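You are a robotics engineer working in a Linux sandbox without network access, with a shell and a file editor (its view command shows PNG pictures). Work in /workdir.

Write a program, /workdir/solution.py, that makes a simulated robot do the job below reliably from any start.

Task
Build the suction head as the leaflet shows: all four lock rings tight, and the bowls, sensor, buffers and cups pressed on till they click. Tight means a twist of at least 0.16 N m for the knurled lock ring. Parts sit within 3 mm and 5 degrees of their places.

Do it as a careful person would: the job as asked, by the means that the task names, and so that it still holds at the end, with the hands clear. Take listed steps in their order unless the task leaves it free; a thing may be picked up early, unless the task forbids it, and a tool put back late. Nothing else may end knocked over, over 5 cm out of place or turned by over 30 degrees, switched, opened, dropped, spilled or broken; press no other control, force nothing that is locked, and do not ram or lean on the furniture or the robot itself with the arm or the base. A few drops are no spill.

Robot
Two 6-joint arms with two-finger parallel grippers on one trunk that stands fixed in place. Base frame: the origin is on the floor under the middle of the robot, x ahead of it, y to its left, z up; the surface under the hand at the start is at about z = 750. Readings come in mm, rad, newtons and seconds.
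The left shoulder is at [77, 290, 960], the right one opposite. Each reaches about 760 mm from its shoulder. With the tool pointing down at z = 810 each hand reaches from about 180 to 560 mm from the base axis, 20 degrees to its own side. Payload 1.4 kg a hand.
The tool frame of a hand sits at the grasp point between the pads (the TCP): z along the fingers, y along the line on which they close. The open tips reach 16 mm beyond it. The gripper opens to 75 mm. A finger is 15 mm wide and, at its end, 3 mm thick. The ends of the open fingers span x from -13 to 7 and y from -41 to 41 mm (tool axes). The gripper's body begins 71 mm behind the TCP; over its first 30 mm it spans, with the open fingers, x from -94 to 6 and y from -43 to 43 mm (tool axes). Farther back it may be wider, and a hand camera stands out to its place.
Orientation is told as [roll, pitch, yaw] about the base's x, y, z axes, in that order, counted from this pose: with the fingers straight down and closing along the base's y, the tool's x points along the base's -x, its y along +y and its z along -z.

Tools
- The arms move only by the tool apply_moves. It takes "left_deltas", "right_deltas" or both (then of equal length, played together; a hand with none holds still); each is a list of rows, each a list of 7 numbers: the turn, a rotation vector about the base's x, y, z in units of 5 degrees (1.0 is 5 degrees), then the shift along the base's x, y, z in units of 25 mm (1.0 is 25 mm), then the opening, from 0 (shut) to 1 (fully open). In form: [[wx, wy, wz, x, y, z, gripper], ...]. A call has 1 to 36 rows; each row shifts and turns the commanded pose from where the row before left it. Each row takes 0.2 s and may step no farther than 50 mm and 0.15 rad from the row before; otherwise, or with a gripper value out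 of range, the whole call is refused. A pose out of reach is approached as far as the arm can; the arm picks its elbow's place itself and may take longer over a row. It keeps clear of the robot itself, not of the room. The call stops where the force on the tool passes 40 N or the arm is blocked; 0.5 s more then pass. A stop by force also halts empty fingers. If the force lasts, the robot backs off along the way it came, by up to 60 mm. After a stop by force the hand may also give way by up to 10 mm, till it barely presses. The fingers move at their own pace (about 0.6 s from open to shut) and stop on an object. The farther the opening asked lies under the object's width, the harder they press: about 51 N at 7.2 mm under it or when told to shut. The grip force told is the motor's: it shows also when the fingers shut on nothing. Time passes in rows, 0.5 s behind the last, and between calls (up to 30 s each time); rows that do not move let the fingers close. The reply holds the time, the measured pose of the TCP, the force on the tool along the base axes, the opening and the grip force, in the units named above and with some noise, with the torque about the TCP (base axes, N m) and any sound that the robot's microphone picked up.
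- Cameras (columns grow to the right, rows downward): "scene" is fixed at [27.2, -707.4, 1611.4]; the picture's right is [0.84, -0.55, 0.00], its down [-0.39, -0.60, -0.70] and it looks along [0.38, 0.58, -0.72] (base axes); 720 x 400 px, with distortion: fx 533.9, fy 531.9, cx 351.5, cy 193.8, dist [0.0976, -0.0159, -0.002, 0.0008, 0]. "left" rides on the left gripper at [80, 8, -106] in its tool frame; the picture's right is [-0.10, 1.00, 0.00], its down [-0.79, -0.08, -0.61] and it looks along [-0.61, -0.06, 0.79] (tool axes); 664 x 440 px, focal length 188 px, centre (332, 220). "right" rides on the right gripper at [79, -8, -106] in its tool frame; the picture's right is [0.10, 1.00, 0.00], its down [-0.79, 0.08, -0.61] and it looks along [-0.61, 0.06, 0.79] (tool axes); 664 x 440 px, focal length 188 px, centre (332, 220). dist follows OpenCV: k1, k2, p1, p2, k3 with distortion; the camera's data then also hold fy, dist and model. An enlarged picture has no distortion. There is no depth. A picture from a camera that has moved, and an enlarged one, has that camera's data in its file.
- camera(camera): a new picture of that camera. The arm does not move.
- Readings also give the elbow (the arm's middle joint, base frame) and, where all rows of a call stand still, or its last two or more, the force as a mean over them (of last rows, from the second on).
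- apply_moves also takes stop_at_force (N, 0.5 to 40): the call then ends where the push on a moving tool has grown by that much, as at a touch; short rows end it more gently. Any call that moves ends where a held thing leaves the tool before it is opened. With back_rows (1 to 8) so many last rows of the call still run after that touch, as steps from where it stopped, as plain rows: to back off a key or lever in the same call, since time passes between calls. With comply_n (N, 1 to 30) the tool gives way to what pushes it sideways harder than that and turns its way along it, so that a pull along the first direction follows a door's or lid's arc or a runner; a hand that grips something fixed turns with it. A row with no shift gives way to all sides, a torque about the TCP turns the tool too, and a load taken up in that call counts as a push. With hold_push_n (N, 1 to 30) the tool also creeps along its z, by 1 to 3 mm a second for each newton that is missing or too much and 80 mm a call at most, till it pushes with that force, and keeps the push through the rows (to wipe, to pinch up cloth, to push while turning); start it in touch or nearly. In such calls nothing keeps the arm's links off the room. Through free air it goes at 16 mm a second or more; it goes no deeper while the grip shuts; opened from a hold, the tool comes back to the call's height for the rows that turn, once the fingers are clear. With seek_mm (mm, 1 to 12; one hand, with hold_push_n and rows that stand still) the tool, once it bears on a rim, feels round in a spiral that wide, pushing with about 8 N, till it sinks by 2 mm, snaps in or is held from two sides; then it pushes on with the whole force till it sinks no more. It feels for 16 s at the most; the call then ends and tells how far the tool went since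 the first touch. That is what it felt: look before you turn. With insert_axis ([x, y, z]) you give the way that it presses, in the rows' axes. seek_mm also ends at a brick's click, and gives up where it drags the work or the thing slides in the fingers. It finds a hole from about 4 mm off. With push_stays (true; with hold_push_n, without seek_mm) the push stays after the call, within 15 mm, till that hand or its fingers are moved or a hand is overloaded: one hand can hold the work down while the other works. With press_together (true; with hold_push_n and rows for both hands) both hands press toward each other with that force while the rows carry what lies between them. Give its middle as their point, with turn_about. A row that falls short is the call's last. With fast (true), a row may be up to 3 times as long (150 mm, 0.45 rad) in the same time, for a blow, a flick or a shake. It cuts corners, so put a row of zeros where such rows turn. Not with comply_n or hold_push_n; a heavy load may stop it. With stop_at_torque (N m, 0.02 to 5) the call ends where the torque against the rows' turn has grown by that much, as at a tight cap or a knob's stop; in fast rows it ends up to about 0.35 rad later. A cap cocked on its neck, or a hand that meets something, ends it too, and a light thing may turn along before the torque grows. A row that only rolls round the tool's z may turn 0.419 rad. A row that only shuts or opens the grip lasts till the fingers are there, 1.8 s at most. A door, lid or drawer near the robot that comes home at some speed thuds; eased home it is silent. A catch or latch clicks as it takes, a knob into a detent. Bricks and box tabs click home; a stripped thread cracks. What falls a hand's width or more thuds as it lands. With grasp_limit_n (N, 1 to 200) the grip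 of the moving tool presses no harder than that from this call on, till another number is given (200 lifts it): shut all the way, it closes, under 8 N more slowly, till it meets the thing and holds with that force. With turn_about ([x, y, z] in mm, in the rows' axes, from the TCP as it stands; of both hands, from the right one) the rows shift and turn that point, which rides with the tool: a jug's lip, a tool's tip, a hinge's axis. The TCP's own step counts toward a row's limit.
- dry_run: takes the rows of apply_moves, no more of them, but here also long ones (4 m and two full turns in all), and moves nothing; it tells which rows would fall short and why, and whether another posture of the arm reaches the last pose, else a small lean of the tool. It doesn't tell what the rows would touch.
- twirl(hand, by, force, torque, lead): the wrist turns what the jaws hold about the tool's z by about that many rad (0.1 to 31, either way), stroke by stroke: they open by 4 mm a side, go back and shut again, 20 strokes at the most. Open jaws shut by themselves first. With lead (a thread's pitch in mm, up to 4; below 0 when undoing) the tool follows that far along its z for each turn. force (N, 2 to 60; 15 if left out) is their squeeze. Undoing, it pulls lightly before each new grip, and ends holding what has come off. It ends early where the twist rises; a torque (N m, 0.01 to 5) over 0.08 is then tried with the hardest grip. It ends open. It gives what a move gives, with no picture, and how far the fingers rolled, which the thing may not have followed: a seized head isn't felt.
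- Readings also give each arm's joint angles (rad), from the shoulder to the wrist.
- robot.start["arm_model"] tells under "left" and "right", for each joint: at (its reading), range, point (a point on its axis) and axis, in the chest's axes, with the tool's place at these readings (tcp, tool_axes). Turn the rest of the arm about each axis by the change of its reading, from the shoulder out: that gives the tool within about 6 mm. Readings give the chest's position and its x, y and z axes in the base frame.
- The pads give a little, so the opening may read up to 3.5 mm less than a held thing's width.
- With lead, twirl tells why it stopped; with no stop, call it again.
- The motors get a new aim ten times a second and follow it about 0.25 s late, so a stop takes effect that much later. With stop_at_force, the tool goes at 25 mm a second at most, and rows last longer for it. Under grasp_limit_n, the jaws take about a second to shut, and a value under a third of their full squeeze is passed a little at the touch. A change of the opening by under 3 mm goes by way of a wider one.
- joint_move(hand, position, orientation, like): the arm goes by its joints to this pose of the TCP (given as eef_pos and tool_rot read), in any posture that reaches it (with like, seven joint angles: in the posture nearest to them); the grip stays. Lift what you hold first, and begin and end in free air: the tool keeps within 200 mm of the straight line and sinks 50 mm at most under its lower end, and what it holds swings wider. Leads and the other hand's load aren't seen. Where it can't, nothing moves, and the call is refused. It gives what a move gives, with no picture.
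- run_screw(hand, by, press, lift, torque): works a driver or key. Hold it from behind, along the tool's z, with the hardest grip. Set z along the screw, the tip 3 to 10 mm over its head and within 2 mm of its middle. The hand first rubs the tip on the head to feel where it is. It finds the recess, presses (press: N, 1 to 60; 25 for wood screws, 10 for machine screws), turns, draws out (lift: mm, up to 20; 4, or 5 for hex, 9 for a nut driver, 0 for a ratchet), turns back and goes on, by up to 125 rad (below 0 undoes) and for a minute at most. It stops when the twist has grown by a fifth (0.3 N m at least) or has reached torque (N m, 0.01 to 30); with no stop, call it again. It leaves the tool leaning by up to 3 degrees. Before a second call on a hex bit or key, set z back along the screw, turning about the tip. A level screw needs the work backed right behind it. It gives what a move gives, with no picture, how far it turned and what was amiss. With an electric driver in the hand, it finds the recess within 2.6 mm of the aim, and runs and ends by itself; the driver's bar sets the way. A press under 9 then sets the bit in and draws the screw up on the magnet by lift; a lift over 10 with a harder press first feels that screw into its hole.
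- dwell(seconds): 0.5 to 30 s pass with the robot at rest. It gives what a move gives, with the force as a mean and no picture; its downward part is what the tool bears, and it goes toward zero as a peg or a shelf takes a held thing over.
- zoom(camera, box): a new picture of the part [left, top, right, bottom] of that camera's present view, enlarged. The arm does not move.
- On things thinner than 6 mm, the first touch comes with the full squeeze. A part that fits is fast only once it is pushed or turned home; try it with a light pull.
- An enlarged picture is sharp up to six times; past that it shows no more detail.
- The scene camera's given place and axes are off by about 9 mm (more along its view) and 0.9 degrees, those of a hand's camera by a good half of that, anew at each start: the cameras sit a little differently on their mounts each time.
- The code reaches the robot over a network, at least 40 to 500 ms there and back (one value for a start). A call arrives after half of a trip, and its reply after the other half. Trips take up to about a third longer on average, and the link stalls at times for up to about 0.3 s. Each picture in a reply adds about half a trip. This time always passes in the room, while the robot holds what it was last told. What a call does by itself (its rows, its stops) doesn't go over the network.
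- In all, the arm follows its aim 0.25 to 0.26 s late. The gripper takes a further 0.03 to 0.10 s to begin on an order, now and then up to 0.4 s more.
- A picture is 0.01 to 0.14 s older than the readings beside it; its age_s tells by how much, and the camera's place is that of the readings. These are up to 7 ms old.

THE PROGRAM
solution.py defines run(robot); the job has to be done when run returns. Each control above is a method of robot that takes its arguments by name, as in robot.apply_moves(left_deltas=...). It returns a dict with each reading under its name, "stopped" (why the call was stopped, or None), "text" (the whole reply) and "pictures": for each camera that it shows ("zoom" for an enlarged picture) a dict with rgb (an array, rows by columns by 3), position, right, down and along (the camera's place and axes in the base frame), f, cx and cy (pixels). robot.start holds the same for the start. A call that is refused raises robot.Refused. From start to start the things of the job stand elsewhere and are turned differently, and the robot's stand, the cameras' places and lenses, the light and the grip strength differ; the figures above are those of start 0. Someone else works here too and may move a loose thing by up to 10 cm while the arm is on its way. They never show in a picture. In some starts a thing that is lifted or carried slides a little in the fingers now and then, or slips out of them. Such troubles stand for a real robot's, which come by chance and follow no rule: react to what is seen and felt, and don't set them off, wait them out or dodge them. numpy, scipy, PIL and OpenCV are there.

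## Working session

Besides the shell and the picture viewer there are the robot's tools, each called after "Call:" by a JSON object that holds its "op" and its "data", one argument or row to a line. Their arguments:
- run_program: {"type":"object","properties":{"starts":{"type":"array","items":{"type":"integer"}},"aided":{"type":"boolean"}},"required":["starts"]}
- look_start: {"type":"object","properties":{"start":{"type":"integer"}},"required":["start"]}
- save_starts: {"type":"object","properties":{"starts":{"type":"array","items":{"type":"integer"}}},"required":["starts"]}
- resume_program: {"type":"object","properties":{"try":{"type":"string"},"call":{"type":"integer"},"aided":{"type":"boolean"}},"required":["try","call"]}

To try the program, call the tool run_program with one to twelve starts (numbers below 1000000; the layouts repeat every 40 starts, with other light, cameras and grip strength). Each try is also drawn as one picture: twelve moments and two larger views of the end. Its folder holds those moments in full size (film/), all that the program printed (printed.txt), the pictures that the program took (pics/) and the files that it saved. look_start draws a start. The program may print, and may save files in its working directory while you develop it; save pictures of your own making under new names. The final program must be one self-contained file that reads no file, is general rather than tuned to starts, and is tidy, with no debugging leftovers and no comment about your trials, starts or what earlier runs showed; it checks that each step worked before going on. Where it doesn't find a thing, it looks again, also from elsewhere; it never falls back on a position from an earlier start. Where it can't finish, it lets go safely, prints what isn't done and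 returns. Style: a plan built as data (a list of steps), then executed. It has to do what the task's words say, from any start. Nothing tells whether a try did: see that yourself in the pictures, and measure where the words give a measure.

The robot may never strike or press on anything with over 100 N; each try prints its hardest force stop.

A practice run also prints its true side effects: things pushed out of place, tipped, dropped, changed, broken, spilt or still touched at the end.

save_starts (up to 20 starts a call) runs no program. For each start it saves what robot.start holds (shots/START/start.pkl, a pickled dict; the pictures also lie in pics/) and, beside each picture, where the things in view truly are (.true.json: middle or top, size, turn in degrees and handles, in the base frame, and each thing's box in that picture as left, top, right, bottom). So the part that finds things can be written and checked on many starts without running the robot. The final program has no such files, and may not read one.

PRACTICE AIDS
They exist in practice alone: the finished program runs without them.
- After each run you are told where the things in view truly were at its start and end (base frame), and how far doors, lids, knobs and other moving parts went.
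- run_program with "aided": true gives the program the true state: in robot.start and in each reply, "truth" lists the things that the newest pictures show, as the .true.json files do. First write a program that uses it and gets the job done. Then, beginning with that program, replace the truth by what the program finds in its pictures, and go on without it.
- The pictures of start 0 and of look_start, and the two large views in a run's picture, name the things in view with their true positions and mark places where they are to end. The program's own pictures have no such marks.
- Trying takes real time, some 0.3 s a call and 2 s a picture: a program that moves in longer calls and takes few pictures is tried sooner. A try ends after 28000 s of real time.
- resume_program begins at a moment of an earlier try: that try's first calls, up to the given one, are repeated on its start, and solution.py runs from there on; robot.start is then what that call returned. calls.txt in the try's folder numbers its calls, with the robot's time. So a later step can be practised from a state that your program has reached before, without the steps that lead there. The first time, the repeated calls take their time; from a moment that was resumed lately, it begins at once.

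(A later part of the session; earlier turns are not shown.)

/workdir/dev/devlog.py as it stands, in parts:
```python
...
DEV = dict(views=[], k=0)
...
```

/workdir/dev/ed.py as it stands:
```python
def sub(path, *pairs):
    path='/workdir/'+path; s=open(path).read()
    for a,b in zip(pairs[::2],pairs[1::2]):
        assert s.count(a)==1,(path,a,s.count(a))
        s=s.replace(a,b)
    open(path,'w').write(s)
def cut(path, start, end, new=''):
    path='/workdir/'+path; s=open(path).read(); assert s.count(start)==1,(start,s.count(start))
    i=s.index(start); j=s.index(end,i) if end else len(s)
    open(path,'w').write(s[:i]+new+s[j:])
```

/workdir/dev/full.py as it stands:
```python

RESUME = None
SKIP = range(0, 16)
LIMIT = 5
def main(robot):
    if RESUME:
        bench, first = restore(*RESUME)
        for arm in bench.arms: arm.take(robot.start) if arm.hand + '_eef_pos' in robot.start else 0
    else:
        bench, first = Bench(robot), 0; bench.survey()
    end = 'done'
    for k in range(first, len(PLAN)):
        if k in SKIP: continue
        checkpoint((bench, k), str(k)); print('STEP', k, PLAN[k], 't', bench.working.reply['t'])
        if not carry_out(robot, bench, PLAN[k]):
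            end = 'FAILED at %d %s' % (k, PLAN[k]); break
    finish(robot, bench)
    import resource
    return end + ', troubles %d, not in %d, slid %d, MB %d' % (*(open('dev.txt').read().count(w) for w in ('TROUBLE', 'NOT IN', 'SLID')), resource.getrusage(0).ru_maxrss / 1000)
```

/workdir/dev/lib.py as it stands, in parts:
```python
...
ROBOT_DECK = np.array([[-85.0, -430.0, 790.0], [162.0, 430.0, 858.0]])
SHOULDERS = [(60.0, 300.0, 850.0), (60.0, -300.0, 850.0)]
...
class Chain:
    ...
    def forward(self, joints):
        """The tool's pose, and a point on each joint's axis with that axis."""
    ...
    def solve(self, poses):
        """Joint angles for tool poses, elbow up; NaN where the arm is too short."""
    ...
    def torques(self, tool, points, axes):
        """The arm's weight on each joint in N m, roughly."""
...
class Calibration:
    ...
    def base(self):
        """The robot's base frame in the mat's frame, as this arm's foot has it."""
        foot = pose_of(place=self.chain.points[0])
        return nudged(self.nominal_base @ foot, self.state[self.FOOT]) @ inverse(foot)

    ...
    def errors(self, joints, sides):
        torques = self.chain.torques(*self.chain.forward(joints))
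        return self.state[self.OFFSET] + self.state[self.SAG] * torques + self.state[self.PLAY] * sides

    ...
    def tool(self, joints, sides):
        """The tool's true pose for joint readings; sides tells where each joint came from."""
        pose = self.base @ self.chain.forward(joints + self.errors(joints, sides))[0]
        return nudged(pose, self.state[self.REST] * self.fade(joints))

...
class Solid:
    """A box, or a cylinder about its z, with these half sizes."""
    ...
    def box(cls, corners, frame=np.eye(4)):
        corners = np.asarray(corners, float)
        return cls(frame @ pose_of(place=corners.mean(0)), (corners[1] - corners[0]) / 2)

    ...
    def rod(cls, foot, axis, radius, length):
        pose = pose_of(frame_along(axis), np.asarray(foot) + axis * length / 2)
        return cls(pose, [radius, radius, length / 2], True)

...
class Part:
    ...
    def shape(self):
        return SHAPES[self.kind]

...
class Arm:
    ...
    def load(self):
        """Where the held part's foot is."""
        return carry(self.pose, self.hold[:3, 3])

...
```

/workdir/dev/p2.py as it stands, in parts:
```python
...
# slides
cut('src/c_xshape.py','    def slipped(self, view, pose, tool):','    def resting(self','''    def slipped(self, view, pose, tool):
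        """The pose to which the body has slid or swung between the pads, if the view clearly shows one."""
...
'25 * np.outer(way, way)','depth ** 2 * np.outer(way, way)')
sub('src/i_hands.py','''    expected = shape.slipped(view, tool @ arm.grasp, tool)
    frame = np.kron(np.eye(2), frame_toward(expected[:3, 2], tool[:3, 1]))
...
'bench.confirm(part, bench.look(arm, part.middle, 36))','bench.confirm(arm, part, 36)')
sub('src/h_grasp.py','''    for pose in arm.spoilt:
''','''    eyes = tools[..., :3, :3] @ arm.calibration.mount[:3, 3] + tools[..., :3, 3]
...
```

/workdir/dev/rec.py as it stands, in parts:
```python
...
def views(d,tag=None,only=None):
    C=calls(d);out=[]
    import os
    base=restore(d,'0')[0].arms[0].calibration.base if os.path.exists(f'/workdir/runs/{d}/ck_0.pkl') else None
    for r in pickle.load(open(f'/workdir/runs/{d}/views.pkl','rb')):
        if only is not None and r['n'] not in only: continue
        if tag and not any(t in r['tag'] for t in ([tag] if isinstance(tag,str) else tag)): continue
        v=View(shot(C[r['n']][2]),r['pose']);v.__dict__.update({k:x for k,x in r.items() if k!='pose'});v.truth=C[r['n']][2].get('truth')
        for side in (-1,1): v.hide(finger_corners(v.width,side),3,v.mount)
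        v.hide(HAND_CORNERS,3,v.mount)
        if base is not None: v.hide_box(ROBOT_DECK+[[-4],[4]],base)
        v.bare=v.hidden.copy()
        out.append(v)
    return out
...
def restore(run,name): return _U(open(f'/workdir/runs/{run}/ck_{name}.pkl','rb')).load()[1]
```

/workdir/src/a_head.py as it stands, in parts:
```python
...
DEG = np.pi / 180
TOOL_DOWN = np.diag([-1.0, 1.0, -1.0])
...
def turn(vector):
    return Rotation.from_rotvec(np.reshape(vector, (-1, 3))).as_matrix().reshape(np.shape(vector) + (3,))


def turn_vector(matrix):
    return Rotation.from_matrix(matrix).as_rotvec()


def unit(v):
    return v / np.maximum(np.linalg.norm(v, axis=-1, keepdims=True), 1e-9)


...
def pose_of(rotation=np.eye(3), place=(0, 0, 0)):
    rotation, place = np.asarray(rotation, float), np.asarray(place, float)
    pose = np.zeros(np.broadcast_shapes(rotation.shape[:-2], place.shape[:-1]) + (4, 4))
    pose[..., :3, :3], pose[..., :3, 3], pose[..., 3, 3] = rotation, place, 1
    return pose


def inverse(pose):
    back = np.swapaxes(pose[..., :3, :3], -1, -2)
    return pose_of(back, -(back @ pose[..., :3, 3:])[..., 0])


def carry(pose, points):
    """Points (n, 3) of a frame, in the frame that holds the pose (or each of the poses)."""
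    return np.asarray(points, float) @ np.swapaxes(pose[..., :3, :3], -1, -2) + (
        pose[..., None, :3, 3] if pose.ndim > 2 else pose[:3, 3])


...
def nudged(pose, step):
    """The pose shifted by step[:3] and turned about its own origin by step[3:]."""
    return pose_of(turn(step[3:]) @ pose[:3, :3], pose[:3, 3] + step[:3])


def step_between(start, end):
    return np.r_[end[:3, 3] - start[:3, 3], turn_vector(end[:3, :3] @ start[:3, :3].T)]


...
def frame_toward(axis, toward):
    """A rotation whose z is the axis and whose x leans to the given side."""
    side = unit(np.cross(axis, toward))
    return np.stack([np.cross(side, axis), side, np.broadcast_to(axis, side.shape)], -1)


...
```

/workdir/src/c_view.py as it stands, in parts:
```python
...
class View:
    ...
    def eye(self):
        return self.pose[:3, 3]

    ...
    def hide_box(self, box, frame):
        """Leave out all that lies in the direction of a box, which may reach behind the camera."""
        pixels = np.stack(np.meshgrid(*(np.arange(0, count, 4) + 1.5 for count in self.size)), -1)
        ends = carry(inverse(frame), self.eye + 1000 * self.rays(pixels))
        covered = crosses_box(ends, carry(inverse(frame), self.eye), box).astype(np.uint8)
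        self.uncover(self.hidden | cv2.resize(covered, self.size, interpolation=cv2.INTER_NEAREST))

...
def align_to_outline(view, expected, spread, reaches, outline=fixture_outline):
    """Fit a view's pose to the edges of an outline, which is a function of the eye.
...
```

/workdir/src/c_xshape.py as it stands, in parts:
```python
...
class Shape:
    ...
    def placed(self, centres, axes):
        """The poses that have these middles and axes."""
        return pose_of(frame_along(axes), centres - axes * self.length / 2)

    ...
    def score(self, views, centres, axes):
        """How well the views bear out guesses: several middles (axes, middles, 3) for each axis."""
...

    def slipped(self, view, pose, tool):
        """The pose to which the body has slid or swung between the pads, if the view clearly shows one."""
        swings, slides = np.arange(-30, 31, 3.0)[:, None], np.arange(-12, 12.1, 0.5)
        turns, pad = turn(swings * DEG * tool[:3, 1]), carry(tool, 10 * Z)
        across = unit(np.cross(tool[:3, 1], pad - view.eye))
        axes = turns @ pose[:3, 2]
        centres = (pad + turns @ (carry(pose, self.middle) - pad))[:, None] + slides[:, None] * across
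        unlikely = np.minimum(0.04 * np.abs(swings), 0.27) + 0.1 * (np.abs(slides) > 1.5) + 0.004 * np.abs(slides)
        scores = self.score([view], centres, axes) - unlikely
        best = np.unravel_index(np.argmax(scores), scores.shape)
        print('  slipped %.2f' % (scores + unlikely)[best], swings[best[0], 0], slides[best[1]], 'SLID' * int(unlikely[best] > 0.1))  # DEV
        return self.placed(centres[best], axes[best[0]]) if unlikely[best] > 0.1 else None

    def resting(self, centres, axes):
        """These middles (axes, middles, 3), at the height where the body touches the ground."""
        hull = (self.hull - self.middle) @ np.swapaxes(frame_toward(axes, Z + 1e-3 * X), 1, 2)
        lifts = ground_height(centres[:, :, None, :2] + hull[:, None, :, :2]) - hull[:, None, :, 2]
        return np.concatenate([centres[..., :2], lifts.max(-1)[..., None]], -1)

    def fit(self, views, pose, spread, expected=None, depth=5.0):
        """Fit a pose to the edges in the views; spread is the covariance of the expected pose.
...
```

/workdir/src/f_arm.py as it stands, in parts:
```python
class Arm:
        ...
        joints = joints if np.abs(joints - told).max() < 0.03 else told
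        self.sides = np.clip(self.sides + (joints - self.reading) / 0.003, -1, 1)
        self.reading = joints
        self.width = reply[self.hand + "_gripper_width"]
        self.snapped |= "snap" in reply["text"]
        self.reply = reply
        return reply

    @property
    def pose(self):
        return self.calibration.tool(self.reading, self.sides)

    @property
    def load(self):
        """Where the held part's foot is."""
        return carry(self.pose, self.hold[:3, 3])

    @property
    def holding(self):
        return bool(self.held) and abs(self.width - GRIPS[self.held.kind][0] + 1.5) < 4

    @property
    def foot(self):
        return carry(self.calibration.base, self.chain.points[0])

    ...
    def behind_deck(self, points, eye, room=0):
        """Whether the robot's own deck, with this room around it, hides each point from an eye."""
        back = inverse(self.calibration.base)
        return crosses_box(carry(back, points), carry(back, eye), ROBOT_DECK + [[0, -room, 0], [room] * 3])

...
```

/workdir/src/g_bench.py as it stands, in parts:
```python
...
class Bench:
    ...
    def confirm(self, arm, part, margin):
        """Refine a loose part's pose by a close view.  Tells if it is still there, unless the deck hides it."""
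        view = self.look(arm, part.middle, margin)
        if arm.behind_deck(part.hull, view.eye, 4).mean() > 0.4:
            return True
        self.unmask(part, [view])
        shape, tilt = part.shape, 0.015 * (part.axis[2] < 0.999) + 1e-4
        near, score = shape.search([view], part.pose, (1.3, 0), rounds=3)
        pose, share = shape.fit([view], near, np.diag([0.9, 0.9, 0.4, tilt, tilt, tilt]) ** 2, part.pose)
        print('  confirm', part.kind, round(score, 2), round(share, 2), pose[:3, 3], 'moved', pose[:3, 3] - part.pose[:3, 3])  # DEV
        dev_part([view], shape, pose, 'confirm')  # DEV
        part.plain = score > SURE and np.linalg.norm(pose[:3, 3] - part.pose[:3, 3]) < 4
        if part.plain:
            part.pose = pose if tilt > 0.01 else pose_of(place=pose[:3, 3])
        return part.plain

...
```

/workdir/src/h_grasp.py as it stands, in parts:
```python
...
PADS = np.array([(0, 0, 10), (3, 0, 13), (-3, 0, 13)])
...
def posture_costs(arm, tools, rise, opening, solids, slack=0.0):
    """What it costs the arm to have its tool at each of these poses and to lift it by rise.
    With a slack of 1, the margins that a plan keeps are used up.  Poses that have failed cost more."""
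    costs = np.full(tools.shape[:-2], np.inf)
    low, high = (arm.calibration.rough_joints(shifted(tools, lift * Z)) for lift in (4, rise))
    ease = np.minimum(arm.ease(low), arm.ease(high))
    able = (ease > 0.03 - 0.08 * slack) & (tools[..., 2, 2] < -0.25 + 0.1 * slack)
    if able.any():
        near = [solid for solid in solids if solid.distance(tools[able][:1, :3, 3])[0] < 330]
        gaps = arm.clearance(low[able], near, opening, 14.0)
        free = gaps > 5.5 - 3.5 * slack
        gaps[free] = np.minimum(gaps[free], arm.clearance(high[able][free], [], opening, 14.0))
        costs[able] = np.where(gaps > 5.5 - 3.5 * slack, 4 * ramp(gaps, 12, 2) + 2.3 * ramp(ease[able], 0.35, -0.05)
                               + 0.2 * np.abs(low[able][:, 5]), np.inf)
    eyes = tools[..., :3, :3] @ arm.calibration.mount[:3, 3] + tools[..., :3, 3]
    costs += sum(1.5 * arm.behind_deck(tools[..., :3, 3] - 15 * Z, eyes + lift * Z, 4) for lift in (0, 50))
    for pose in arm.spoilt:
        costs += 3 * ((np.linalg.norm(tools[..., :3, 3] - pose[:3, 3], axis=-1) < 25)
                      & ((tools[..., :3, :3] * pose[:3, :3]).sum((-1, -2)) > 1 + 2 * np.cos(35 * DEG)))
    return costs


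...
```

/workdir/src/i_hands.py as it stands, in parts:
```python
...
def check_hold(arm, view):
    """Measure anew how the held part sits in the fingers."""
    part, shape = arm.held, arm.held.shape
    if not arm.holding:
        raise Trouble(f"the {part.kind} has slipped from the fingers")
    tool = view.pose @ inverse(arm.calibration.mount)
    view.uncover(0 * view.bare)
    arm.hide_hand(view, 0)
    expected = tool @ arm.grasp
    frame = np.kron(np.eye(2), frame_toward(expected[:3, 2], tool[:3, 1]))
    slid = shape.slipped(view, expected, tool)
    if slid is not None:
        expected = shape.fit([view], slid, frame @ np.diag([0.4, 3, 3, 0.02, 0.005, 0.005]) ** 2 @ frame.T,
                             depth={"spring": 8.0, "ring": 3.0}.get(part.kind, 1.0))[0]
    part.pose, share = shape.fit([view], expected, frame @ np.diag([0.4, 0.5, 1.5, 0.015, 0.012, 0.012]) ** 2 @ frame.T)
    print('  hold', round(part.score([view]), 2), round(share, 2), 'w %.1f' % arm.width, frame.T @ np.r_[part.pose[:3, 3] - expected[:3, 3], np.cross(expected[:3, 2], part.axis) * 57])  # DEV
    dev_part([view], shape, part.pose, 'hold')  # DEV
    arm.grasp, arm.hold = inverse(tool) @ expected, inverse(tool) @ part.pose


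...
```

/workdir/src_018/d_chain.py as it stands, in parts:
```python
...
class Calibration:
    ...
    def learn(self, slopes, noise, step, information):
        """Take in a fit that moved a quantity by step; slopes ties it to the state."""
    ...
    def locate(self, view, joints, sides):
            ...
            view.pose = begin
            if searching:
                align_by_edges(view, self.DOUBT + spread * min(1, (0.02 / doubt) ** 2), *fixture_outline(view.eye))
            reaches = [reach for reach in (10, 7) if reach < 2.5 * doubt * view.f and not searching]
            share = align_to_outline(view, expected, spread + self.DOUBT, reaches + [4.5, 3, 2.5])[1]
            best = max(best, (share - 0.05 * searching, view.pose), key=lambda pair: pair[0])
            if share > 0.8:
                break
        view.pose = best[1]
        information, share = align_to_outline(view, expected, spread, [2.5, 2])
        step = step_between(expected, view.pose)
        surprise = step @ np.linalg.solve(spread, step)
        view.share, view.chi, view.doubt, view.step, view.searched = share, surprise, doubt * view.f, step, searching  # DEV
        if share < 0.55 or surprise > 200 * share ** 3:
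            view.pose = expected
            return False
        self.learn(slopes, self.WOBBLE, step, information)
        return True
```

```bash
cd /workdir/dev && cat > bs2.py <<'E'
from rec import *
import sys,json,glob
for d in sys.argv[1].split(','):
    s=int(d.split('start')[1]);b=restore(d,'0' if d<'020' or d>'021' else '16')[0]
    T={}
    for f in glob.glob(f'/workdir/shots/{s}/pics/*.true.json'):
        for t in json.load(open(f))['things']: T[tuple(t['centre'])]=t['name']
    T=np.array(list(T))
    def err(base):
        P=carry(inverse(base),[p.middle for p in b.parts])
        D=np.linalg.norm(P[:,None]-T[None],axis=2);ok=D.min(1)<35
        e=P[ok]-T[D.argmin(1)[ok]];return np.median(e,0)
    out=[];A=[];B=[]
    for arm in b.arms:
        J=np.array([[sw*arm.side,l,be,np.pi/2-l+np.pi/2-be+0,np.pi/2,0] for sw in (-.6,0,.6) for l in (0.4,) for be in (1.5,)])
        poses=pose_of(TOOL_DOWN,[(x,arm.side*y,900) for x in (300,450) for y in (50,250,450)])
        J=arm.chain.solve(poses)
        true=np.array([arm.calibration.tool(j,0)[:3,3] for j in J]);A+=list(poses[:,:3,3]);B+=list(true)
        yaw=np.arctan2(arm.calibration.base[1,0],arm.calibration.base[0,0]);R=turn(yaw*Z)
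        out.append(err(pose_of(R,(true-poses[:,:3,3]@R.T).mean(0))))
    A=np.array(A);B=np.array(B);a=A-A.mean(0);c=B-B.mean(0)
    yaw=np.arctan2((a[:,0]*c[:,1]-a[:,1]*c[:,0]).sum(),(a[:,:2]*c[:,:2]).sum());R=turn(yaw*Z)
    print(d,*out,err(pose_of(R,B.mean(0)-R@A.mean(0))),'%.1f'%np.degrees(yaw),'first',err(b.arms[0].calibration.nominal_base))
E
python bs2.py 021_start2,021_start3,021_start7,021_start11,021_start14,021_start17,021_start18,021_start19,020_start0,020_start1,020_start5,020_start8
```

```text
021_start2 [-2.13 -0.39 -0.25] [-1.1  -2.78 -1.33] [-0.27 -1.58 -0.79] -0.0 first [ -1.19 -10.91   0.  ]
021_start3 [ 0.63 -2.94 -1.56] [-0.94 -0.48 -0.78] [-1.24 -1.66 -1.17] -0.1 first [7.09 7.16 0.  ]
021_start7 [-3.73 -0.75  0.4 ] [ 0.66  2.62 -0.22] [-0.8   1.15  0.09] 45.2 first [18.64  0.99 -0.  ]
021_start11 [-0.9  -0.97 -0.37] [-1.35  0.54 -0.22] [-0.7  -0.29 -0.29] 0.0 first [11.   -7.03  0.  ]
021_start14 [-0.47 -0.26  0.06] [ 2.47  0.36 -0.59] [-0.65  0.41 -0.26] 0.1 first [11.63  4.92  0.  ]
021_start17 [-1.96 -0.1  -0.42] [-1.5   0.05 -1.28] [-0.07 -0.01 -0.85] 0.0 first [-8.7  -5.19  0.  ]
021_start18 [-1.66  2.26  1.21] [-0.41  1.02 -1.01] [0.2  1.71 0.1 ] 0.4 first [-7.69  1.03  0.19]
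021_start19 [ 0.71  0.67 -0.24] [-3.86 -0.22 -0.7 ] [-0.29  0.86 -0.47] 0.1 first [-7.15  1.    0.  ]
020_start0 [-3.16 -2.23  0.72] [-4.82  2.33 -3.13] [-1.11 -0.34 -1.21] 0.0 first [10.7   5.06  0.  ]
020_start1 [ 0.47 -0.24 -0.73] [ 2.49 -0.68  0.2 ] [ 0.28 -0.51 -0.27] -0.0 first [6.94 2.99 0.  ]
020_start5 [-1.38 -1.97 -0.39] [-1.31 -0.6  -0.89] [-0.76 -1.37 -0.64] -0.1 first [9.04 7.06 0.  ]
020_start8 [ 0.45 -3.07 -0.48] [-3.37 -0.31 -1.65] [-0.74 -1.38 -1.06] -0.0 first [ -1.04 -12.91   0.  ]
```

```bash
cd /workdir/dev && cat > mt.py <<'E'
from rec import *
import sys,json,glob
from scipy.optimize import least_squares
for d in sys.argv[1].split(','):
    b=restore(d,'0' if d<'020' or d>'021' else '16')[0]
    R=pickle.load(open(f'/workdir/runs/{d}/views.pkl','rb'))
    A=[];B=[]
    for arm in b.arms:
        poses=pose_of(TOOL_DOWN,[(x,arm.side*y,900) for x in (300,450) for y in (50,250,450)])
        A+=list(poses[:,:3,3]);B+=[arm.calibration.tool(j,0)[:3,3] for j in arm.chain.solve(poses)]
    A=np.array(A);B=np.array(B);a=A-A.mean(0);c=B-B.mean(0)
    yaw=np.arctan2((a[:,0]*c[:,1]-a[:,1]*c[:,0]).sum(),(a[:,:2]*c[:,:2]).sum());Rz=turn(yaw*Z);stand=pose_of(Rz,B.mean(0)-Rz@A.mean(0))
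    for arm in b.arms:
        V=[r for r in R if r['located'] and r['hand']==arm.hand]
        if len(V)<25: continue
        ch=arm.chain;J=np.array([r['reading'] for r in V]);S=np.array([r['sides'] for r in V]);P=np.array([r['pose'] for r in V])
        TQ=np.array([ch.torques(*ch.forward(j)) for j in J]);mount=V[-1]['mount'];foot=pose_of(place=ch.points[0])
        s0=np.zeros(30);s0[12:18]=[0, 0.0008, 0.001, 0.008, 0.018, 0.02];s0[18:24]=[-0.0028, -0.0008, -0.0003, -0.0004, -0.001, -0.001]
        for name,fs in (('free',[25,25,10,.015,.015,.04]),('tied',[2,2,2,.001,.001,.003])):
            sig=np.array(fs+[0.01, 0.02, 0.03, 0.05, 0.04, 0.04,1e-5, 0.001, 0.002, 0.004, 0.007, 0.01,0.0012, 0.0007, 0.0005, 0.0005, 0.0007, 0.0007,.5,.5,.5,.003,.003,.003])
            def res(u,raw=False):
                s=s0+u*sig
                C=nudged(stand@foot,s[:6])@inverse(foot)@ch.forward(J+s[6:12]+s[12:18]*TQ+s[18:24]*S)[0]@nudged(mount,s[24:])
                e=np.c_[P[:,:3,3]-C[:,:3,3],turn_vector(P[:,:3,:3]@np.swapaxes(C[:,:3,:3],1,2))]
                return e if raw else np.r_[(e/[.6,.6,.6,.002,.002,.002]).ravel(),u]
            o=least_squares(res,np.zeros(30));e=res(o.x,True);s=s0+o.x*sig
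            print(d,arm.hand,len(V),name,'cost %.0f'%o.cost,e.std(0)*[1,1,1,57,57,57],'foot',s[:6]*[1,1,1,57,57,57],'off',s[6:12]*57)
E
python mt.py 018_start3,018_start7,021_start18,020_start0,020_start8
```

```text
018_start3 left 108 free cost 139 [0.49 0.42 0.34 0.07 0.06 0.06] foot [18.42  0.02 -8.95 -0.39 -0.95 -0.35] off [ 0.02  0.13  0.18  5.37  0.24 -0.95]
018_start3 left 108 tied cost 314 [0.49 0.41 0.36 0.1  0.07 0.06] foot [17.87  0.09 -8.16 -0.26 -0.75 -0.03] off [ 0.31  0.09  0.1   5.3   0.29 -0.98]
018_start3 right 257 free cost 224 [0.43 0.37 0.31 0.04 0.06 0.05] foot [ 5.01 -2.06 -2.34 -0.04 -0.86  0.04] off [ 0.    0.22  0.28  0.89 -0.05  1.06]
018_start3 right 257 tied cost 336 [0.43 0.37 0.3  0.05 0.06 0.05] foot [ 4.95 -2.06 -2.33 -0.04 -0.82  0.  ] off [ 0.04  0.18  0.3   0.89 -0.04  1.06]
018_start7 left 140 free cost 325 [0.72 0.46 0.45 0.06 0.09 0.11] foot [-0.    0.28  2.47  0.71 -0.71  0.02] off [-0.   -0.31  2.   -1.43 -0.12 -1.57]
018_start7 left 140 tied cost 463 [0.72 0.45 0.46 0.07 0.1  0.12] foot [-0.15  0.15  2.45  0.68 -0.58  0.  ] off [-0.02 -0.39  1.99 -1.41 -0.07 -1.59]
018_start7 right 290 free cost 222 [0.31 0.29 0.22 0.06 0.06 0.06] foot [ 4.77  8.37 -4.22  1.12 -1.19  0.75] off [ 0.05  0.37  0.7   1.61  2.16 -2.11]
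018_start7 right 290 tied cost 634 [0.31 0.28 0.23 0.06 0.06 0.06] foot [ 4.71  8.33 -4.15  1.1  -1.15  0.07] off [ 0.74  0.35  0.71  1.59  2.16 -2.11]
021_start18 left 36 free cost 123 [0.94 0.71 0.58 0.06 0.07 0.11] foot [-24.44   1.31   0.21   0.06  -0.75   0.04] off [-0.    0.28 -0.61 -5.41  0.21  0.9 ]
021_start18 left 36 tied cost 240 [0.95 0.72 0.61 0.11 0.09 0.11] foot [-24.52   1.18   0.32   0.13  -0.36   0.  ] off [-0.04 -0.16 -0.63 -5.44  0.33  0.91]
021_start18 right 32 free cost 27 [0.3  0.25 0.26 0.04 0.06 0.07] foot [ 6.11  4.62 -1.1   0.05 -0.62 -0.47] off [-0.03 -0.14  0.3   1.23 -0.98 -4.03]
021_start18 right 32 tied cost 64 [0.32 0.28 0.25 0.1  0.07 0.07] foot [ 5.69  4.57 -0.83  0.01 -0.32 -0.04] off [-0.47 -0.37  0.19  1.22 -1.   -4.04]
020_start0 right 65 free cost 55 [0.36 0.31 0.29 0.05 0.06 0.05] foot [11.28 -1.45 -2.91  0.12 -1.61 -0.93] off [-0.06  0.72  0.69  2.36 -2.44 -0.16]
020_start0 right 65 tied cost 308 [0.37 0.36 0.4  0.17 0.09 0.04] foot [10.61 -1.49 -2.62  0.09 -0.95 -0.08] off [-0.91  0.03  0.67  2.31 -2.48 -0.18]
020_start8 right 67 free cost 47 [0.35 0.24 0.26 0.05 0.05 0.06] foot [-0.03 -2.41 -1.16 -0.14 -1.07 -0.49] off [-0.03  0.7  -0.24  0.08 -1.91 -0.9 ]
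020_start8 right 67 tied cost 188 [0.37 0.24 0.29 0.1  0.05 0.06] foot [-0.26 -2.29 -1.14 -0.12 -0.84 -0.05] off [-0.5   0.5  -0.25  0.11 -1.87 -0.91]
```

```bash
cd /workdir/dev && grep -n "view\|STEP\|TROUBLE\|NOT IN\|pick" ../runs/021_start18/dev.txt | head -70; cat >> mt.py <<'E'
            if len(sys.argv)>2 and name=='free' and arm.hand==sys.argv[2]:
                for r,x in zip(V,e): print(r['n'],r['tag'],x*[1,1,1,57,57,57],r['reading'])
E
python mt.py 021_start18 left | head -40
```

```text
3:    view 22 False f 188 share 0.51 chi 22 [ 2.45 -0.56  1.52 -0.28 -0.24  0.33]
4:    view 23 False f 397 share 0.54 chi 6 [ 1.34 -1.02  0.75 -0.11 -0.14  0.05]
33:STEP 0 slip on the spring at (38.0, 95.0) t 66.8
35:pick spring [-224.72  360.52   -2.73] [-0.97  0.2   0.14] left tilt -90 cost 5.5 [   0.      1.      0.   -170.    357.      7.15]
40:TROUBLE 56
42:pick spring [-225.99  361.64   -4.04] [ 0.99 -0.13  0.01] left tilt 90 cost 8.7 [  -0.     -1.      0.   -170.    383.      7.15]
47:TROUBLE 73
49:pick spring [-225.86  361.78   -4.36] [ 0.99 -0.12  0.02] left tilt 90 cost 12.2 [  -0.     -1.      0.   -170.    383.      7.15]
55:TROUBLE 91
57:pick spring [-226.15  362.19   -4.16] [ 0.99 -0.11  0.04] left tilt 80 cost 15.3 [  -0.     -1.      0.   -170.    383.      7.15]
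74:pick spring [-169.59  368.78    6.39] [-0.01  1.    0.02] left tilt -50 cost 8.5 direct
82:    view 144 False f 1025 share 0.02 chi 4 [-0.5  -0.63  0.15 -0.03  0.06 -0.05]
87:    view 146 False f 1025 share 0.43 chi 74 [-2.69  1.79 -1.03  0.15  0.39 -0.15]
92:  NOT IN 0
99:    view 153 False f 1025 share 0.02 chi 0 [-0. -0.  0. -0.  0. -0.]
104:  NOT IN 0
105:    view 156 False f 1024 share 0.00 chi 0 [-0.  0.  0.  0.  0.  0.]
113:    view 161 False f 1024 share 0.00 chi 2 [-0.22 -0.46  0.28 -0.04  0.01 -0.03]
120:    view 165 False f 1024 share 0.00 chi 1 [-0.41 -0.16  0.01 -0.01  0.05 -0.03]
125:  NOT IN 1.8
126:    view 168 False f 996 share 0.00 chi 0 [-0.  0. -0.  0.  0. -0.]
133:    view 172 False f 1024 share 0.25 chi 42 [-2.12  1.42 -0.58  0.13  0.27 -0.16]
138:  NOT IN -1.8
139:    view 175 False f 1024 share 0.18 chi 21 [-0.07  2.08 -0.19  0.16 -0.01 -0.06]
147:    view 180 False f 1024 share 0.00 chi 9 [-1.14 -0.51  0.59 -0.06  0.13 -0.06]
152:  NOT IN 3.6
153:    view 183 False f 946 share 0.29 chi 52 [-2.83  1.78 -0.35  0.16  0.22 -0.14]
161:    view 188 False f 1024 share 0.20 chi 22 [-0.01  2.44 -0.46  0.19 -0.04 -0.02]
168:  NOT IN -3.6
170:TROUBLE 192
181:pick spring [-52.67 187.05   6.75] [-0.7  -0.71 -0.03] right tilt -50 cost 8.3 direct
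204:STEP 1 press on the cup at (38.0, -95.0) t 432.1
206:pick cup [-222.64 -109.49    3.37] [-0.97  0.02  0.25] right tilt -90 cost 7.5 [  -0.97    0.      0.26   37.39 -185.     10.26]
223:pick cup [  24.35 -185.87   15.02] [-0.96 -0.03  0.28] right tilt -40 cost 1.3 direct
021_start18 left 36 free cost 123 [0.94 0.71 0.58 0.06 0.07 0.11] foot [-24.44   1.31   0.21   0.06  -0.75   0.04] off [-0.    0.28 -0.61 -5.41  0.21  0.9 ]
2 wide [ 1.74 -1.5  -0.05  0.02 -0.08 -0.04] [0.54 0.27 1.48 1.41 1.58 0.53]
7 wide [ 1.24 -0.15 -0.28 -0.02  0.08 -0.04] [ 1.17  0.87  0.86  1.46  1.69 -0.4 ]
8 zoom [ 0.66 -0.02 -0.55 -0.06  0.01 -0.01] [ 1.17  0.87  0.86  1.46  1.69 -0.4 ]
10 wide [ 0.75  0.72 -0.48  0.09  0.07 -0.01] [ 1.    0.89  0.98  1.19  1.83 -1.36]
11 zoom [ 0.33  0.86 -0.59  0.1  -0.04 -0.03] [ 1.    0.89  0.98  1.19  1.83 -1.36]
13 wide [-1.57 -0.33 -1.26  0.01  0.11 -0.25] [0.22 1.01 0.68 1.49 1.36 0.71]
14 zoom [-2.27 -0.38 -0.93  0.06  0.04 -0.2 ] [0.22 1.01 0.68 1.49 1.36 0.71]
16 wide [ 0.07 -0.41  0.65  0.12 -0.01  0.02] [ 0.74  0.42  1.58  1.21  1.58 -0.05]
17 zoom [ 0.31 -0.33  0.65  0.11  0.03 -0.01] [ 0.74  0.42  1.58  1.21  1.58 -0.05]
19 wide [ 0.8  -0.95  0.64  0.05 -0.04 -0.01] [ 0.23  0.17  1.9   1.14  1.59 -0.03]
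20 zoom [ 0.66 -1.11  0.59  0.04 -0.02 -0.04] [ 0.23  0.17  1.9   1.14  1.59 -0.03]
45 wide [ 1.2  -0.58  0.78  0.03  0.05  0.07] [0.65 0.57 1.68 1.41 1.93 0.99]
48 wide [ 1.96 -1.59 -0.78  0.05 -0.11  0.09] [ 0.45 -0.26  2.66  0.5   1.38 -0.5 ]
51 wide [ 0.89 -0.74 -0.57 -0.04 -0.01 -0.03] [0.36 0.18 2.24 0.98 1.54 0.13]
62 wide [ 0.65 -0.32  0.53 -0.01  0.07  0.05] [0.73 0.69 1.57 1.46 1.94 0.81]
65 wide [ 0.4   0.05 -0.48  0.04  0.06  0.06] [ 0.45 -0.25  2.64  0.52  1.38 -0.5 ]
68 wide [ 0.91 -0.01 -0.67  0.01 -0.04  0.2 ] [0.37 0.05 2.35 0.84 1.56 0.22]
79 wide [ 0.27  0.1   0.23  0.01 -0.02  0.01] [0.72 0.7  1.56 1.46 1.94 0.81]
82 wide [-0.14  0.73 -0.39 -0.06  0.    0.1 ] [ 0.45 -0.25  2.65  0.51  1.37 -0.5 ]
85 wide [ 0.36  0.47 -0.56 -0.05 -0.06  0.23] [0.36 0.05 2.36 0.83 1.57 0.22]
97 wide [ 0.    0.4   0.4  -0.05 -0.12  0.01] [0.72 0.7  1.57 1.46 1.94 0.81]
100 wide [-0.53  1.36 -0.58 -0.06  0.03  0.16] [ 0.45 -0.24  2.63  0.51  1.38 -0.5 ]
103 wide [-0.78  0.34  0.03 -0.06 -0.03  0.1 ] [0.34 0.18 2.24 0.97 1.54 0.2 ]
114 wide [-0.73  1.59  0.22 -0.02  0.05  0.03] [ 0.54  0.31  2.24  0.79  1.71 -1.05]
125 wide [-0.81  0.43 -0.48 -0.12 -0.01 -0.05] [0.6  0.15 2.26 0.62 1.94 0.25]
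128 wide [-0.13  0.18  0.23 -0.07 -0.02  0.02] [ 0.05  0.29  2.1   0.81  1.11 -0.46]
131 wide [-0.68  0.26  0.14 -0.02  0.13 -0.18] [-0.01  0.08  2.37  0.81  0.89 -1.59]
137 zoom [-0.92  0.81  0.22 -0.14  0.05 -0.1 ] [ 0.    0.28  2.48  0.5   0.9  -1.58]
141 zoom [-0.65  0.65  0.46 -0.04 -0.01  0.04] [ 0.    0.08  2.38  0.77  0.9  -1.59]
143 wide [-1.16  0.15 -0.3  -0.05  0.09 -0.13] [0.36 1.24 0.58 1.29 0.69 1.7 ]
149 zoom [-1.97  0.37 -0.3  -0.03  0.14 -0.14] [0.36 1.26 0.61 1.25 0.66 1.7 ]
198 wide [-0.04  0.2   0.74 -0.03 -0.05  0.01] [ 0.46  0.97  1.12  1.41  0.92 -2.  ]
199 zoom [-0.08 -0.02  0.68  0.05 -0.1   0.04] [ 0.46  0.97  1.12  1.41  0.92 -2.  ]
209 wide [-0.62 -1.24  0.27 -0.16 -0.15 -0.24] [0.72 0.82 1.2  1.03 1.93 0.63]
212 wide [-0.09 -0.24  1.28 -0.04  0.01 -0.11] [ 0.47  0.97  0.97  1.19  1.1  -0.35]
248 wide [-0.02  0.24  0.51 -0.02 -0.19 -0.01] [ 1.28  1.12  0.64  1.12  1.3  -1.11]
021_start18 left 36 tied cost 240 [0.95 0.72 0.61 0.11 0.09 0.11] foot [-24.52   1.18   0.32   0.13  -0.36   0.  ] off [-0.04 -0.16 -0.63 -5.44  0.33  0.91]
021_start18 right 32 free cost 27 [0.3  0.25 0.26 0.04 0.06 0.07] foot [ 6.11  4.62 -1.1   0.05 -0.62 -0.47] off [-0.03 -0.14  0.3   1.23 -0.98 -4.03]
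021_start18 right 32 tied cost 64 [0.32 0.28 0.25 0.1  0.07 0.07] foot [ 5.69  4.57 -0.83  0.01 -0.32 -0.04] off [-0.47 -0.37  0.19  1.22 -1.   -4.04]
```

```bash
cd /workdir/dev && cp -r ../src ../src_021 && cat > bs3.py <<'E'
from rec import *
import sys,json,glob
E={}
for d in sys.argv[1].split(','):
    s=int(d.split('start')[1]);b=restore(d,'0' if d<'020' or d>'021' else '16')[0]
    T={}
    for f in glob.glob(f'/workdir/shots/{s}/pics/*.true.json'):
        for t in json.load(open(f))['things']: T[tuple(t['centre'])]=t['name']
    T=np.array(list(T))
    def err(base):
        P=carry(inverse(base),[p.middle for p in b.parts])
        D=np.linalg.norm(P[:,None]-T[None],axis=2);ok=D.min(1)<35
        e=P[ok]-T[D.argmin(1)[ok]];return np.median(e,0)
    for arm in b.arms:
        for m in [(x,y,z) for x in (300,380) for y in (130,240) for z in (810,900,990)]:
            middle=np.array(m)*[1,arm.side,1.];c=arm.calibration
            j=arm.chain.solve(pose_of(TOOL_DOWN,middle));H=frame_toward(Z,c.base[:3,0])
            true=(c.base@arm.chain.forward(j+c.errors(j,0))[0])[:3,3]
            E.setdefault(m,[]).append(err(pose_of(H,true-H@middle)))
for m,e in E.items(): print(m,np.mean(e,0),np.std(e,0),np.abs(e).max(0))
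E
python bs3.py 021_start2,021_start3,021_start7,021_start11,021_start14,021_start17,021_start18,021_start19,020_start0,020_start1,020_start5,020_start8; grep -n "calibration.base\|ROBOT_DECK\|SHOULDERS" ../src/*.py
```

```text
(300, 130, 810) [-1.53 -0.72 -0.86] [1.91 6.51 1.19] [ 7.23 15.24  3.77]
(300, 130, 900) [-0.86 -0.7  -0.65] [1.53 6.13 1.19] [ 5.41 14.4   3.85]
(300, 130, 990) [-0.37 -0.7  -0.58] [1.34 5.76 1.26] [ 3.1  13.24  3.86]
(300, 240, 810) [-1.31 -0.52 -1.6 ] [2.41 2.72 1.08] [9.   5.97 4.09]
(300, 240, 900) [-0.62 -0.53 -1.35] [2.   2.61 1.01] [6.09 5.51 4.17]
(300, 240, 990) [-0.17 -0.54 -1.26] [1.79 2.55 1.09] [3.72 5.47 4.18]
(380, 130, 810) [-1.14 -0.61 -0.86] [1.59 5.37 1.19] [ 5.32 11.79  4.13]
(380, 130, 900) [-0.72 -0.59 -0.73] [1.29 5.05 1.07] [ 3.83 11.28  4.21]
(380, 130, 990) [-0.49 -0.58 -0.71] [1.31 4.76 1.08] [ 3.93 10.44  4.2 ]
(380, 240, 810) [-1.01 -0.42 -1.58] [2.24 2.22 1.11] [7.55 4.66 4.42]
(380, 240, 900) [-0.57 -0.42 -1.42] [1.98 2.15 0.91] [5.27 4.5  4.5 ]
(380, 240, 990) [-0.34 -0.43 -1.37] [1.93 2.13 0.91] [4.29 4.5  4.51]
../src/b_model.py:26:ROBOT_DECK = np.array([[-85.0, -430.0, 790.0], [162.0, 430.0, 858.0]])
../src/b_model.py:27:SHOULDERS = [(60.0, 300.0, 850.0), (60.0, -300.0, 850.0)]
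../src/f_arm.py:56:        return carry(self.calibration.base, self.chain.points[0])
../src/f_arm.py:68:        base = self.calibration.base
../src/f_arm.py:75:        solids = solids + [Solid.box(ROBOT_DECK, base)] + [Solid.rod(foot, Z, 60, 200) for foot in carry(base, SHOULDERS)]
../src/f_arm.py:125:        back = inverse(self.calibration.base)
../src/f_arm.py:126:        return crosses_box(carry(back, points), carry(back, eye), ROBOT_DECK + [[0, -room, 0], [room] * 3])
../src/g_bench.py:43:        view.hide_box(ROBOT_DECK + [[-4], [4]], arm.calibration.base)
```

```bash
cd /workdir/dev && cat > p3.py <<'E'
from ed import *
sub('src/d_chain.py',
'''    @property
    def mount(self):''','''    @property
    def stand(self):
        """The frame of the robot's stand: in the midst of the arm's reach, the tool is where it is read."""
        middle, heading = self.chain.points[0] * [0, 0.8, 0] + [380, 0, 950], frame_toward(Z, self.base[:3, 0])
        joints = self.chain.solve(pose_of(TOOL_DOWN, middle))
        return pose_of(heading, self.tool(joints, 0)[:3, 3] - heading @ middle)

    @property
    def mount(self):''',
'''        view.pose = best[1]
        information, share = align_to_outline(view, expected, spread, [2.5, 2])
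        step = step_between(expected, view.pose)
        surprise = step @ np.linalg.solve(spread, step)
''','''        for loosen in (0 * self.DOUBT, self.DOUBT):
            view.pose, total = best[1], spread + slopes[:, self.REST] @ loosen @ slopes[:, self.REST].T
            information, share = align_to_outline(view, expected, total, [2.5, 2])
            step = step_between(expected, view.pose)
            surprise = step @ np.linalg.solve(total, step)
            if best[0] < 0.7 or (share > best[0] - 0.12 and surprise < 60):
                break
        if loosen.any(): print('    LOOSE', round(best[0], 2), round(share, 2), step * [1, 1, 1, 57, 57, 57])  # DEV
''',
'''        self.learn(slopes, self.WOBBLE, step, information)
        return True''','''        self.spread[self.REST, self.REST] += loosen
        self.learn(slopes, self.WOBBLE, step, information)
        return True''')
sub('src/f_arm.py',
'''        base = self.calibration.base
        balls''','''        base, stand = self.calibration.base, self.calibration.stand
        balls''',
'''[Solid.box(ROBOT_DECK, base)] + [Solid.rod(foot, Z, 60, 200) for foot in carry(base, SHOULDERS)]''',
'''[Solid.box(ROBOT_DECK, stand)] + [Solid.rod(foot, Z, 60, 200) for foot in carry(stand, SHOULDERS)]''',
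'back = inverse(self.calibration.base)','back = inverse(self.calibration.stand)')
sub('src/g_bench.py','view.hide_box(ROBOT_DECK + [[-4], [4]], arm.calibration.base)','view.hide_box(ROBOT_DECK + [[-5], [5]], arm.calibration.stand)',
'arm.behind_deck(part.hull, view.eye, 4).mean() > 0.4','arm.behind_deck(part.hull, view.eye, 6).mean() > 0.4')
sub('src/h_grasp.py','eyes + lift * Z, 4) for lift','eyes + lift * Z, 6) for lift')
cut('src/c_xshape.py','    def slipped(','    def resting(self','''    def slipped(self, view, pose, tool, leans):
        """The pose to which the body has slid or swung between the pads, or leant toward one of
        them by one of these degrees, if the view clearly shows one."""
        tips = np.array([(swing, lean) for swing in range(-30, 31, 3) for lean in leans], float)
        turns = turn(tips * DEG @ [tool[:3, 1], unit(np.cross(tool[:3, 1], pose[:3, 2]))])
        pad, slides = carry(tool, 10 * Z), np.arange(-12, 12.1, 0.5)
        across = unit(np.cross(tool[:3, 1], pad - view.eye))
        axes = turns @ pose[:3, 2]
        centres = (pad + turns @ (carry(pose, self.middle) - pad))[:, None] + slides[:, None] * across
        unlikely = (np.minimum(0.04 * np.hypot(tips[:, :1], tips[:, 1:]), 0.27)
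                    + 0.1 * (np.abs(slides) > 1.5) + 0.004 * np.abs(slides))
        scores = self.score([view], centres, axes) - unlikely
        best = np.unravel_index(np.argmax(scores), scores.shape)
        print('  slipped %.2f' % (scores + unlikely)[best], tips[best[0]], slides[best[1]], 'SLID' * int(unlikely[best] > 0.1))  # DEV
        return self.placed(centres[best], axes[best[0]]) if unlikely[best] > 0.1 else None

''')
cut('src/i_hands.py','    frame = np.kron(np.eye(2), frame_toward(expected','    print(\'  hold\'','''    frame = np.kron(np.eye(2), frame_toward(expected[:3, 2], tool[:3, 1]))
    frame[:3, 3:] = np.cross(frame[:3, :3].T, expected[:3, 3] - carry(tool, PADS[0])).T
    leans, lean = ((-9, -6, -3, 0, 3, 6, 9), 0.03) if part.kind == "cup" else ((0,), 0.012)
    slid = shape.slipped(view, expected, tool, leans)
    if slid is not None:
        expected = shape.fit([view], slid, frame @ np.diag([0.4, 3, 3, 0.02, lean, 0.005]) ** 2 @ frame.T,
                             depth={"spring": 8.0, "ring": 3.0}.get(part.kind, 1.0))[0]
    part.pose, share = shape.fit([view], expected, frame @ np.diag([0.4, 0.5, 1.5, 0.015, lean, 0.012]) ** 2 @ frame.T)
''')
sub('src/i_hands.py',"frame.T @ np.r_[part.pose","np.linalg.inv(frame) @ np.r_[part.pose")
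E
python p3.py && python build.py full.py && grep -n "hold \|slipped\|over\|NOT IN\|pick\|STEP" ../runs/021_start11/dev.txt | head -30; ls ../runs/021_start11/fits | head -20
```

```text
31:STEP 0 press on the cup at (38.0, 95.0) t 51.7
33:pick cup [-219.02  -68.3     2.05] [-0.96  0.    0.28] left tilt 60 cost 3.2 direct
39:  slipped 0.49 0.0 -0.5 
40:  hold 0.47 0.52 w 38.0 [ 0.13 -0.02  0.22 -0.04 -0.98 -0.  ]
41:  slipped 0.51 0.0 -1.0 
42:  hold 0.52 0.4 w 38.0 [ 0.04 -0.03  0.38 -0.08 -0.89  0.  ]
43:  over [-0.47 -0.12 12.69] [ 0.52 -0.02]
46:  slipped 0.63 0.0 -0.5 
47:  hold 0.63 0.39 w 38.0 [ 0.08 -0.04  0.3   0.41 -0.46  0.  ]
48:  over [ 0.5  -0.46  1.93] [0.44 0.09]
50:  NOT IN 0
51:  slipped 0.61 0.0 -1.0 
52:  hold 0.61 0.41 w 38.0 [ 0.02 -0.02  0.27  0.34 -0.99  0.  ]
53:  over [-1.13 -1.89 -0.04] [ 0.26 -0.1 ]
57:  slipped 0.60 0.0 -0.5 
58:  hold 0.6 0.41 w 38.0 [-0.08 -0.02  0.34  0.09 -0.79  0.  ]
59:  over [ 0.78 -0.03 -0.25] [-0.29  0.32]
61:  NOT IN 0
62:  slipped 0.60 0.0 -1.0 
63:  hold 0.49 0.42 w 38.0 [ 0.17 -0.03 -0.02  1.04 -0.15  0.  ]
64:  over [-2.7   0.57 -3.07] [1.35 0.34]
67:  slipped 0.62 0.0 -0.5 
68:  hold 0.6 0.44 w 38.0 [-0.12 -0.01  0.27  0.14 -0.83  0.  ]
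69:  over [-0.04  0.36  0.76] [-1.15 -0.29]
71:  NOT IN 1.8
72:  slipped 0.61 0.0 -0.5 
73:  hold 0.6 0.42 w 38.0 [-0.09 -0.02  0.32  0.35 -0.54 -0.  ]
74:  over [ 5.08 -2.6  -1.63] [-1.11  0.01]
77:  slipped 0.63 0.0 -1.0 
78:  hold 0.61 0.4 w 38.0 [-0.06 -0.02  0.31  0.09 -0.58  0.  ]
0045_inspect_cup.jpg
0048_inspect_cup.jpg
0053_confirm_cup.jpg
0058_confirm_cup.jpg
0062_hold_cup.jpg
0065_hold_cup.jpg
0068_hold_cup.jpg
0071_hold_cup.jpg
0075_hold_cup.jpg
0078_hold_cup.jpg
0081_hold_cup.jpg
0084_hold_cup.jpg
0087_hold_cup.jpg
0090_hold_cup.jpg
0093_hold_cup.jpg
0096_hold_cup.jpg
0101_hold_cup.jpg
0109_hold_cup.jpg
0111_hold_cup.jpg
0121_inspect_cup.jpg
```

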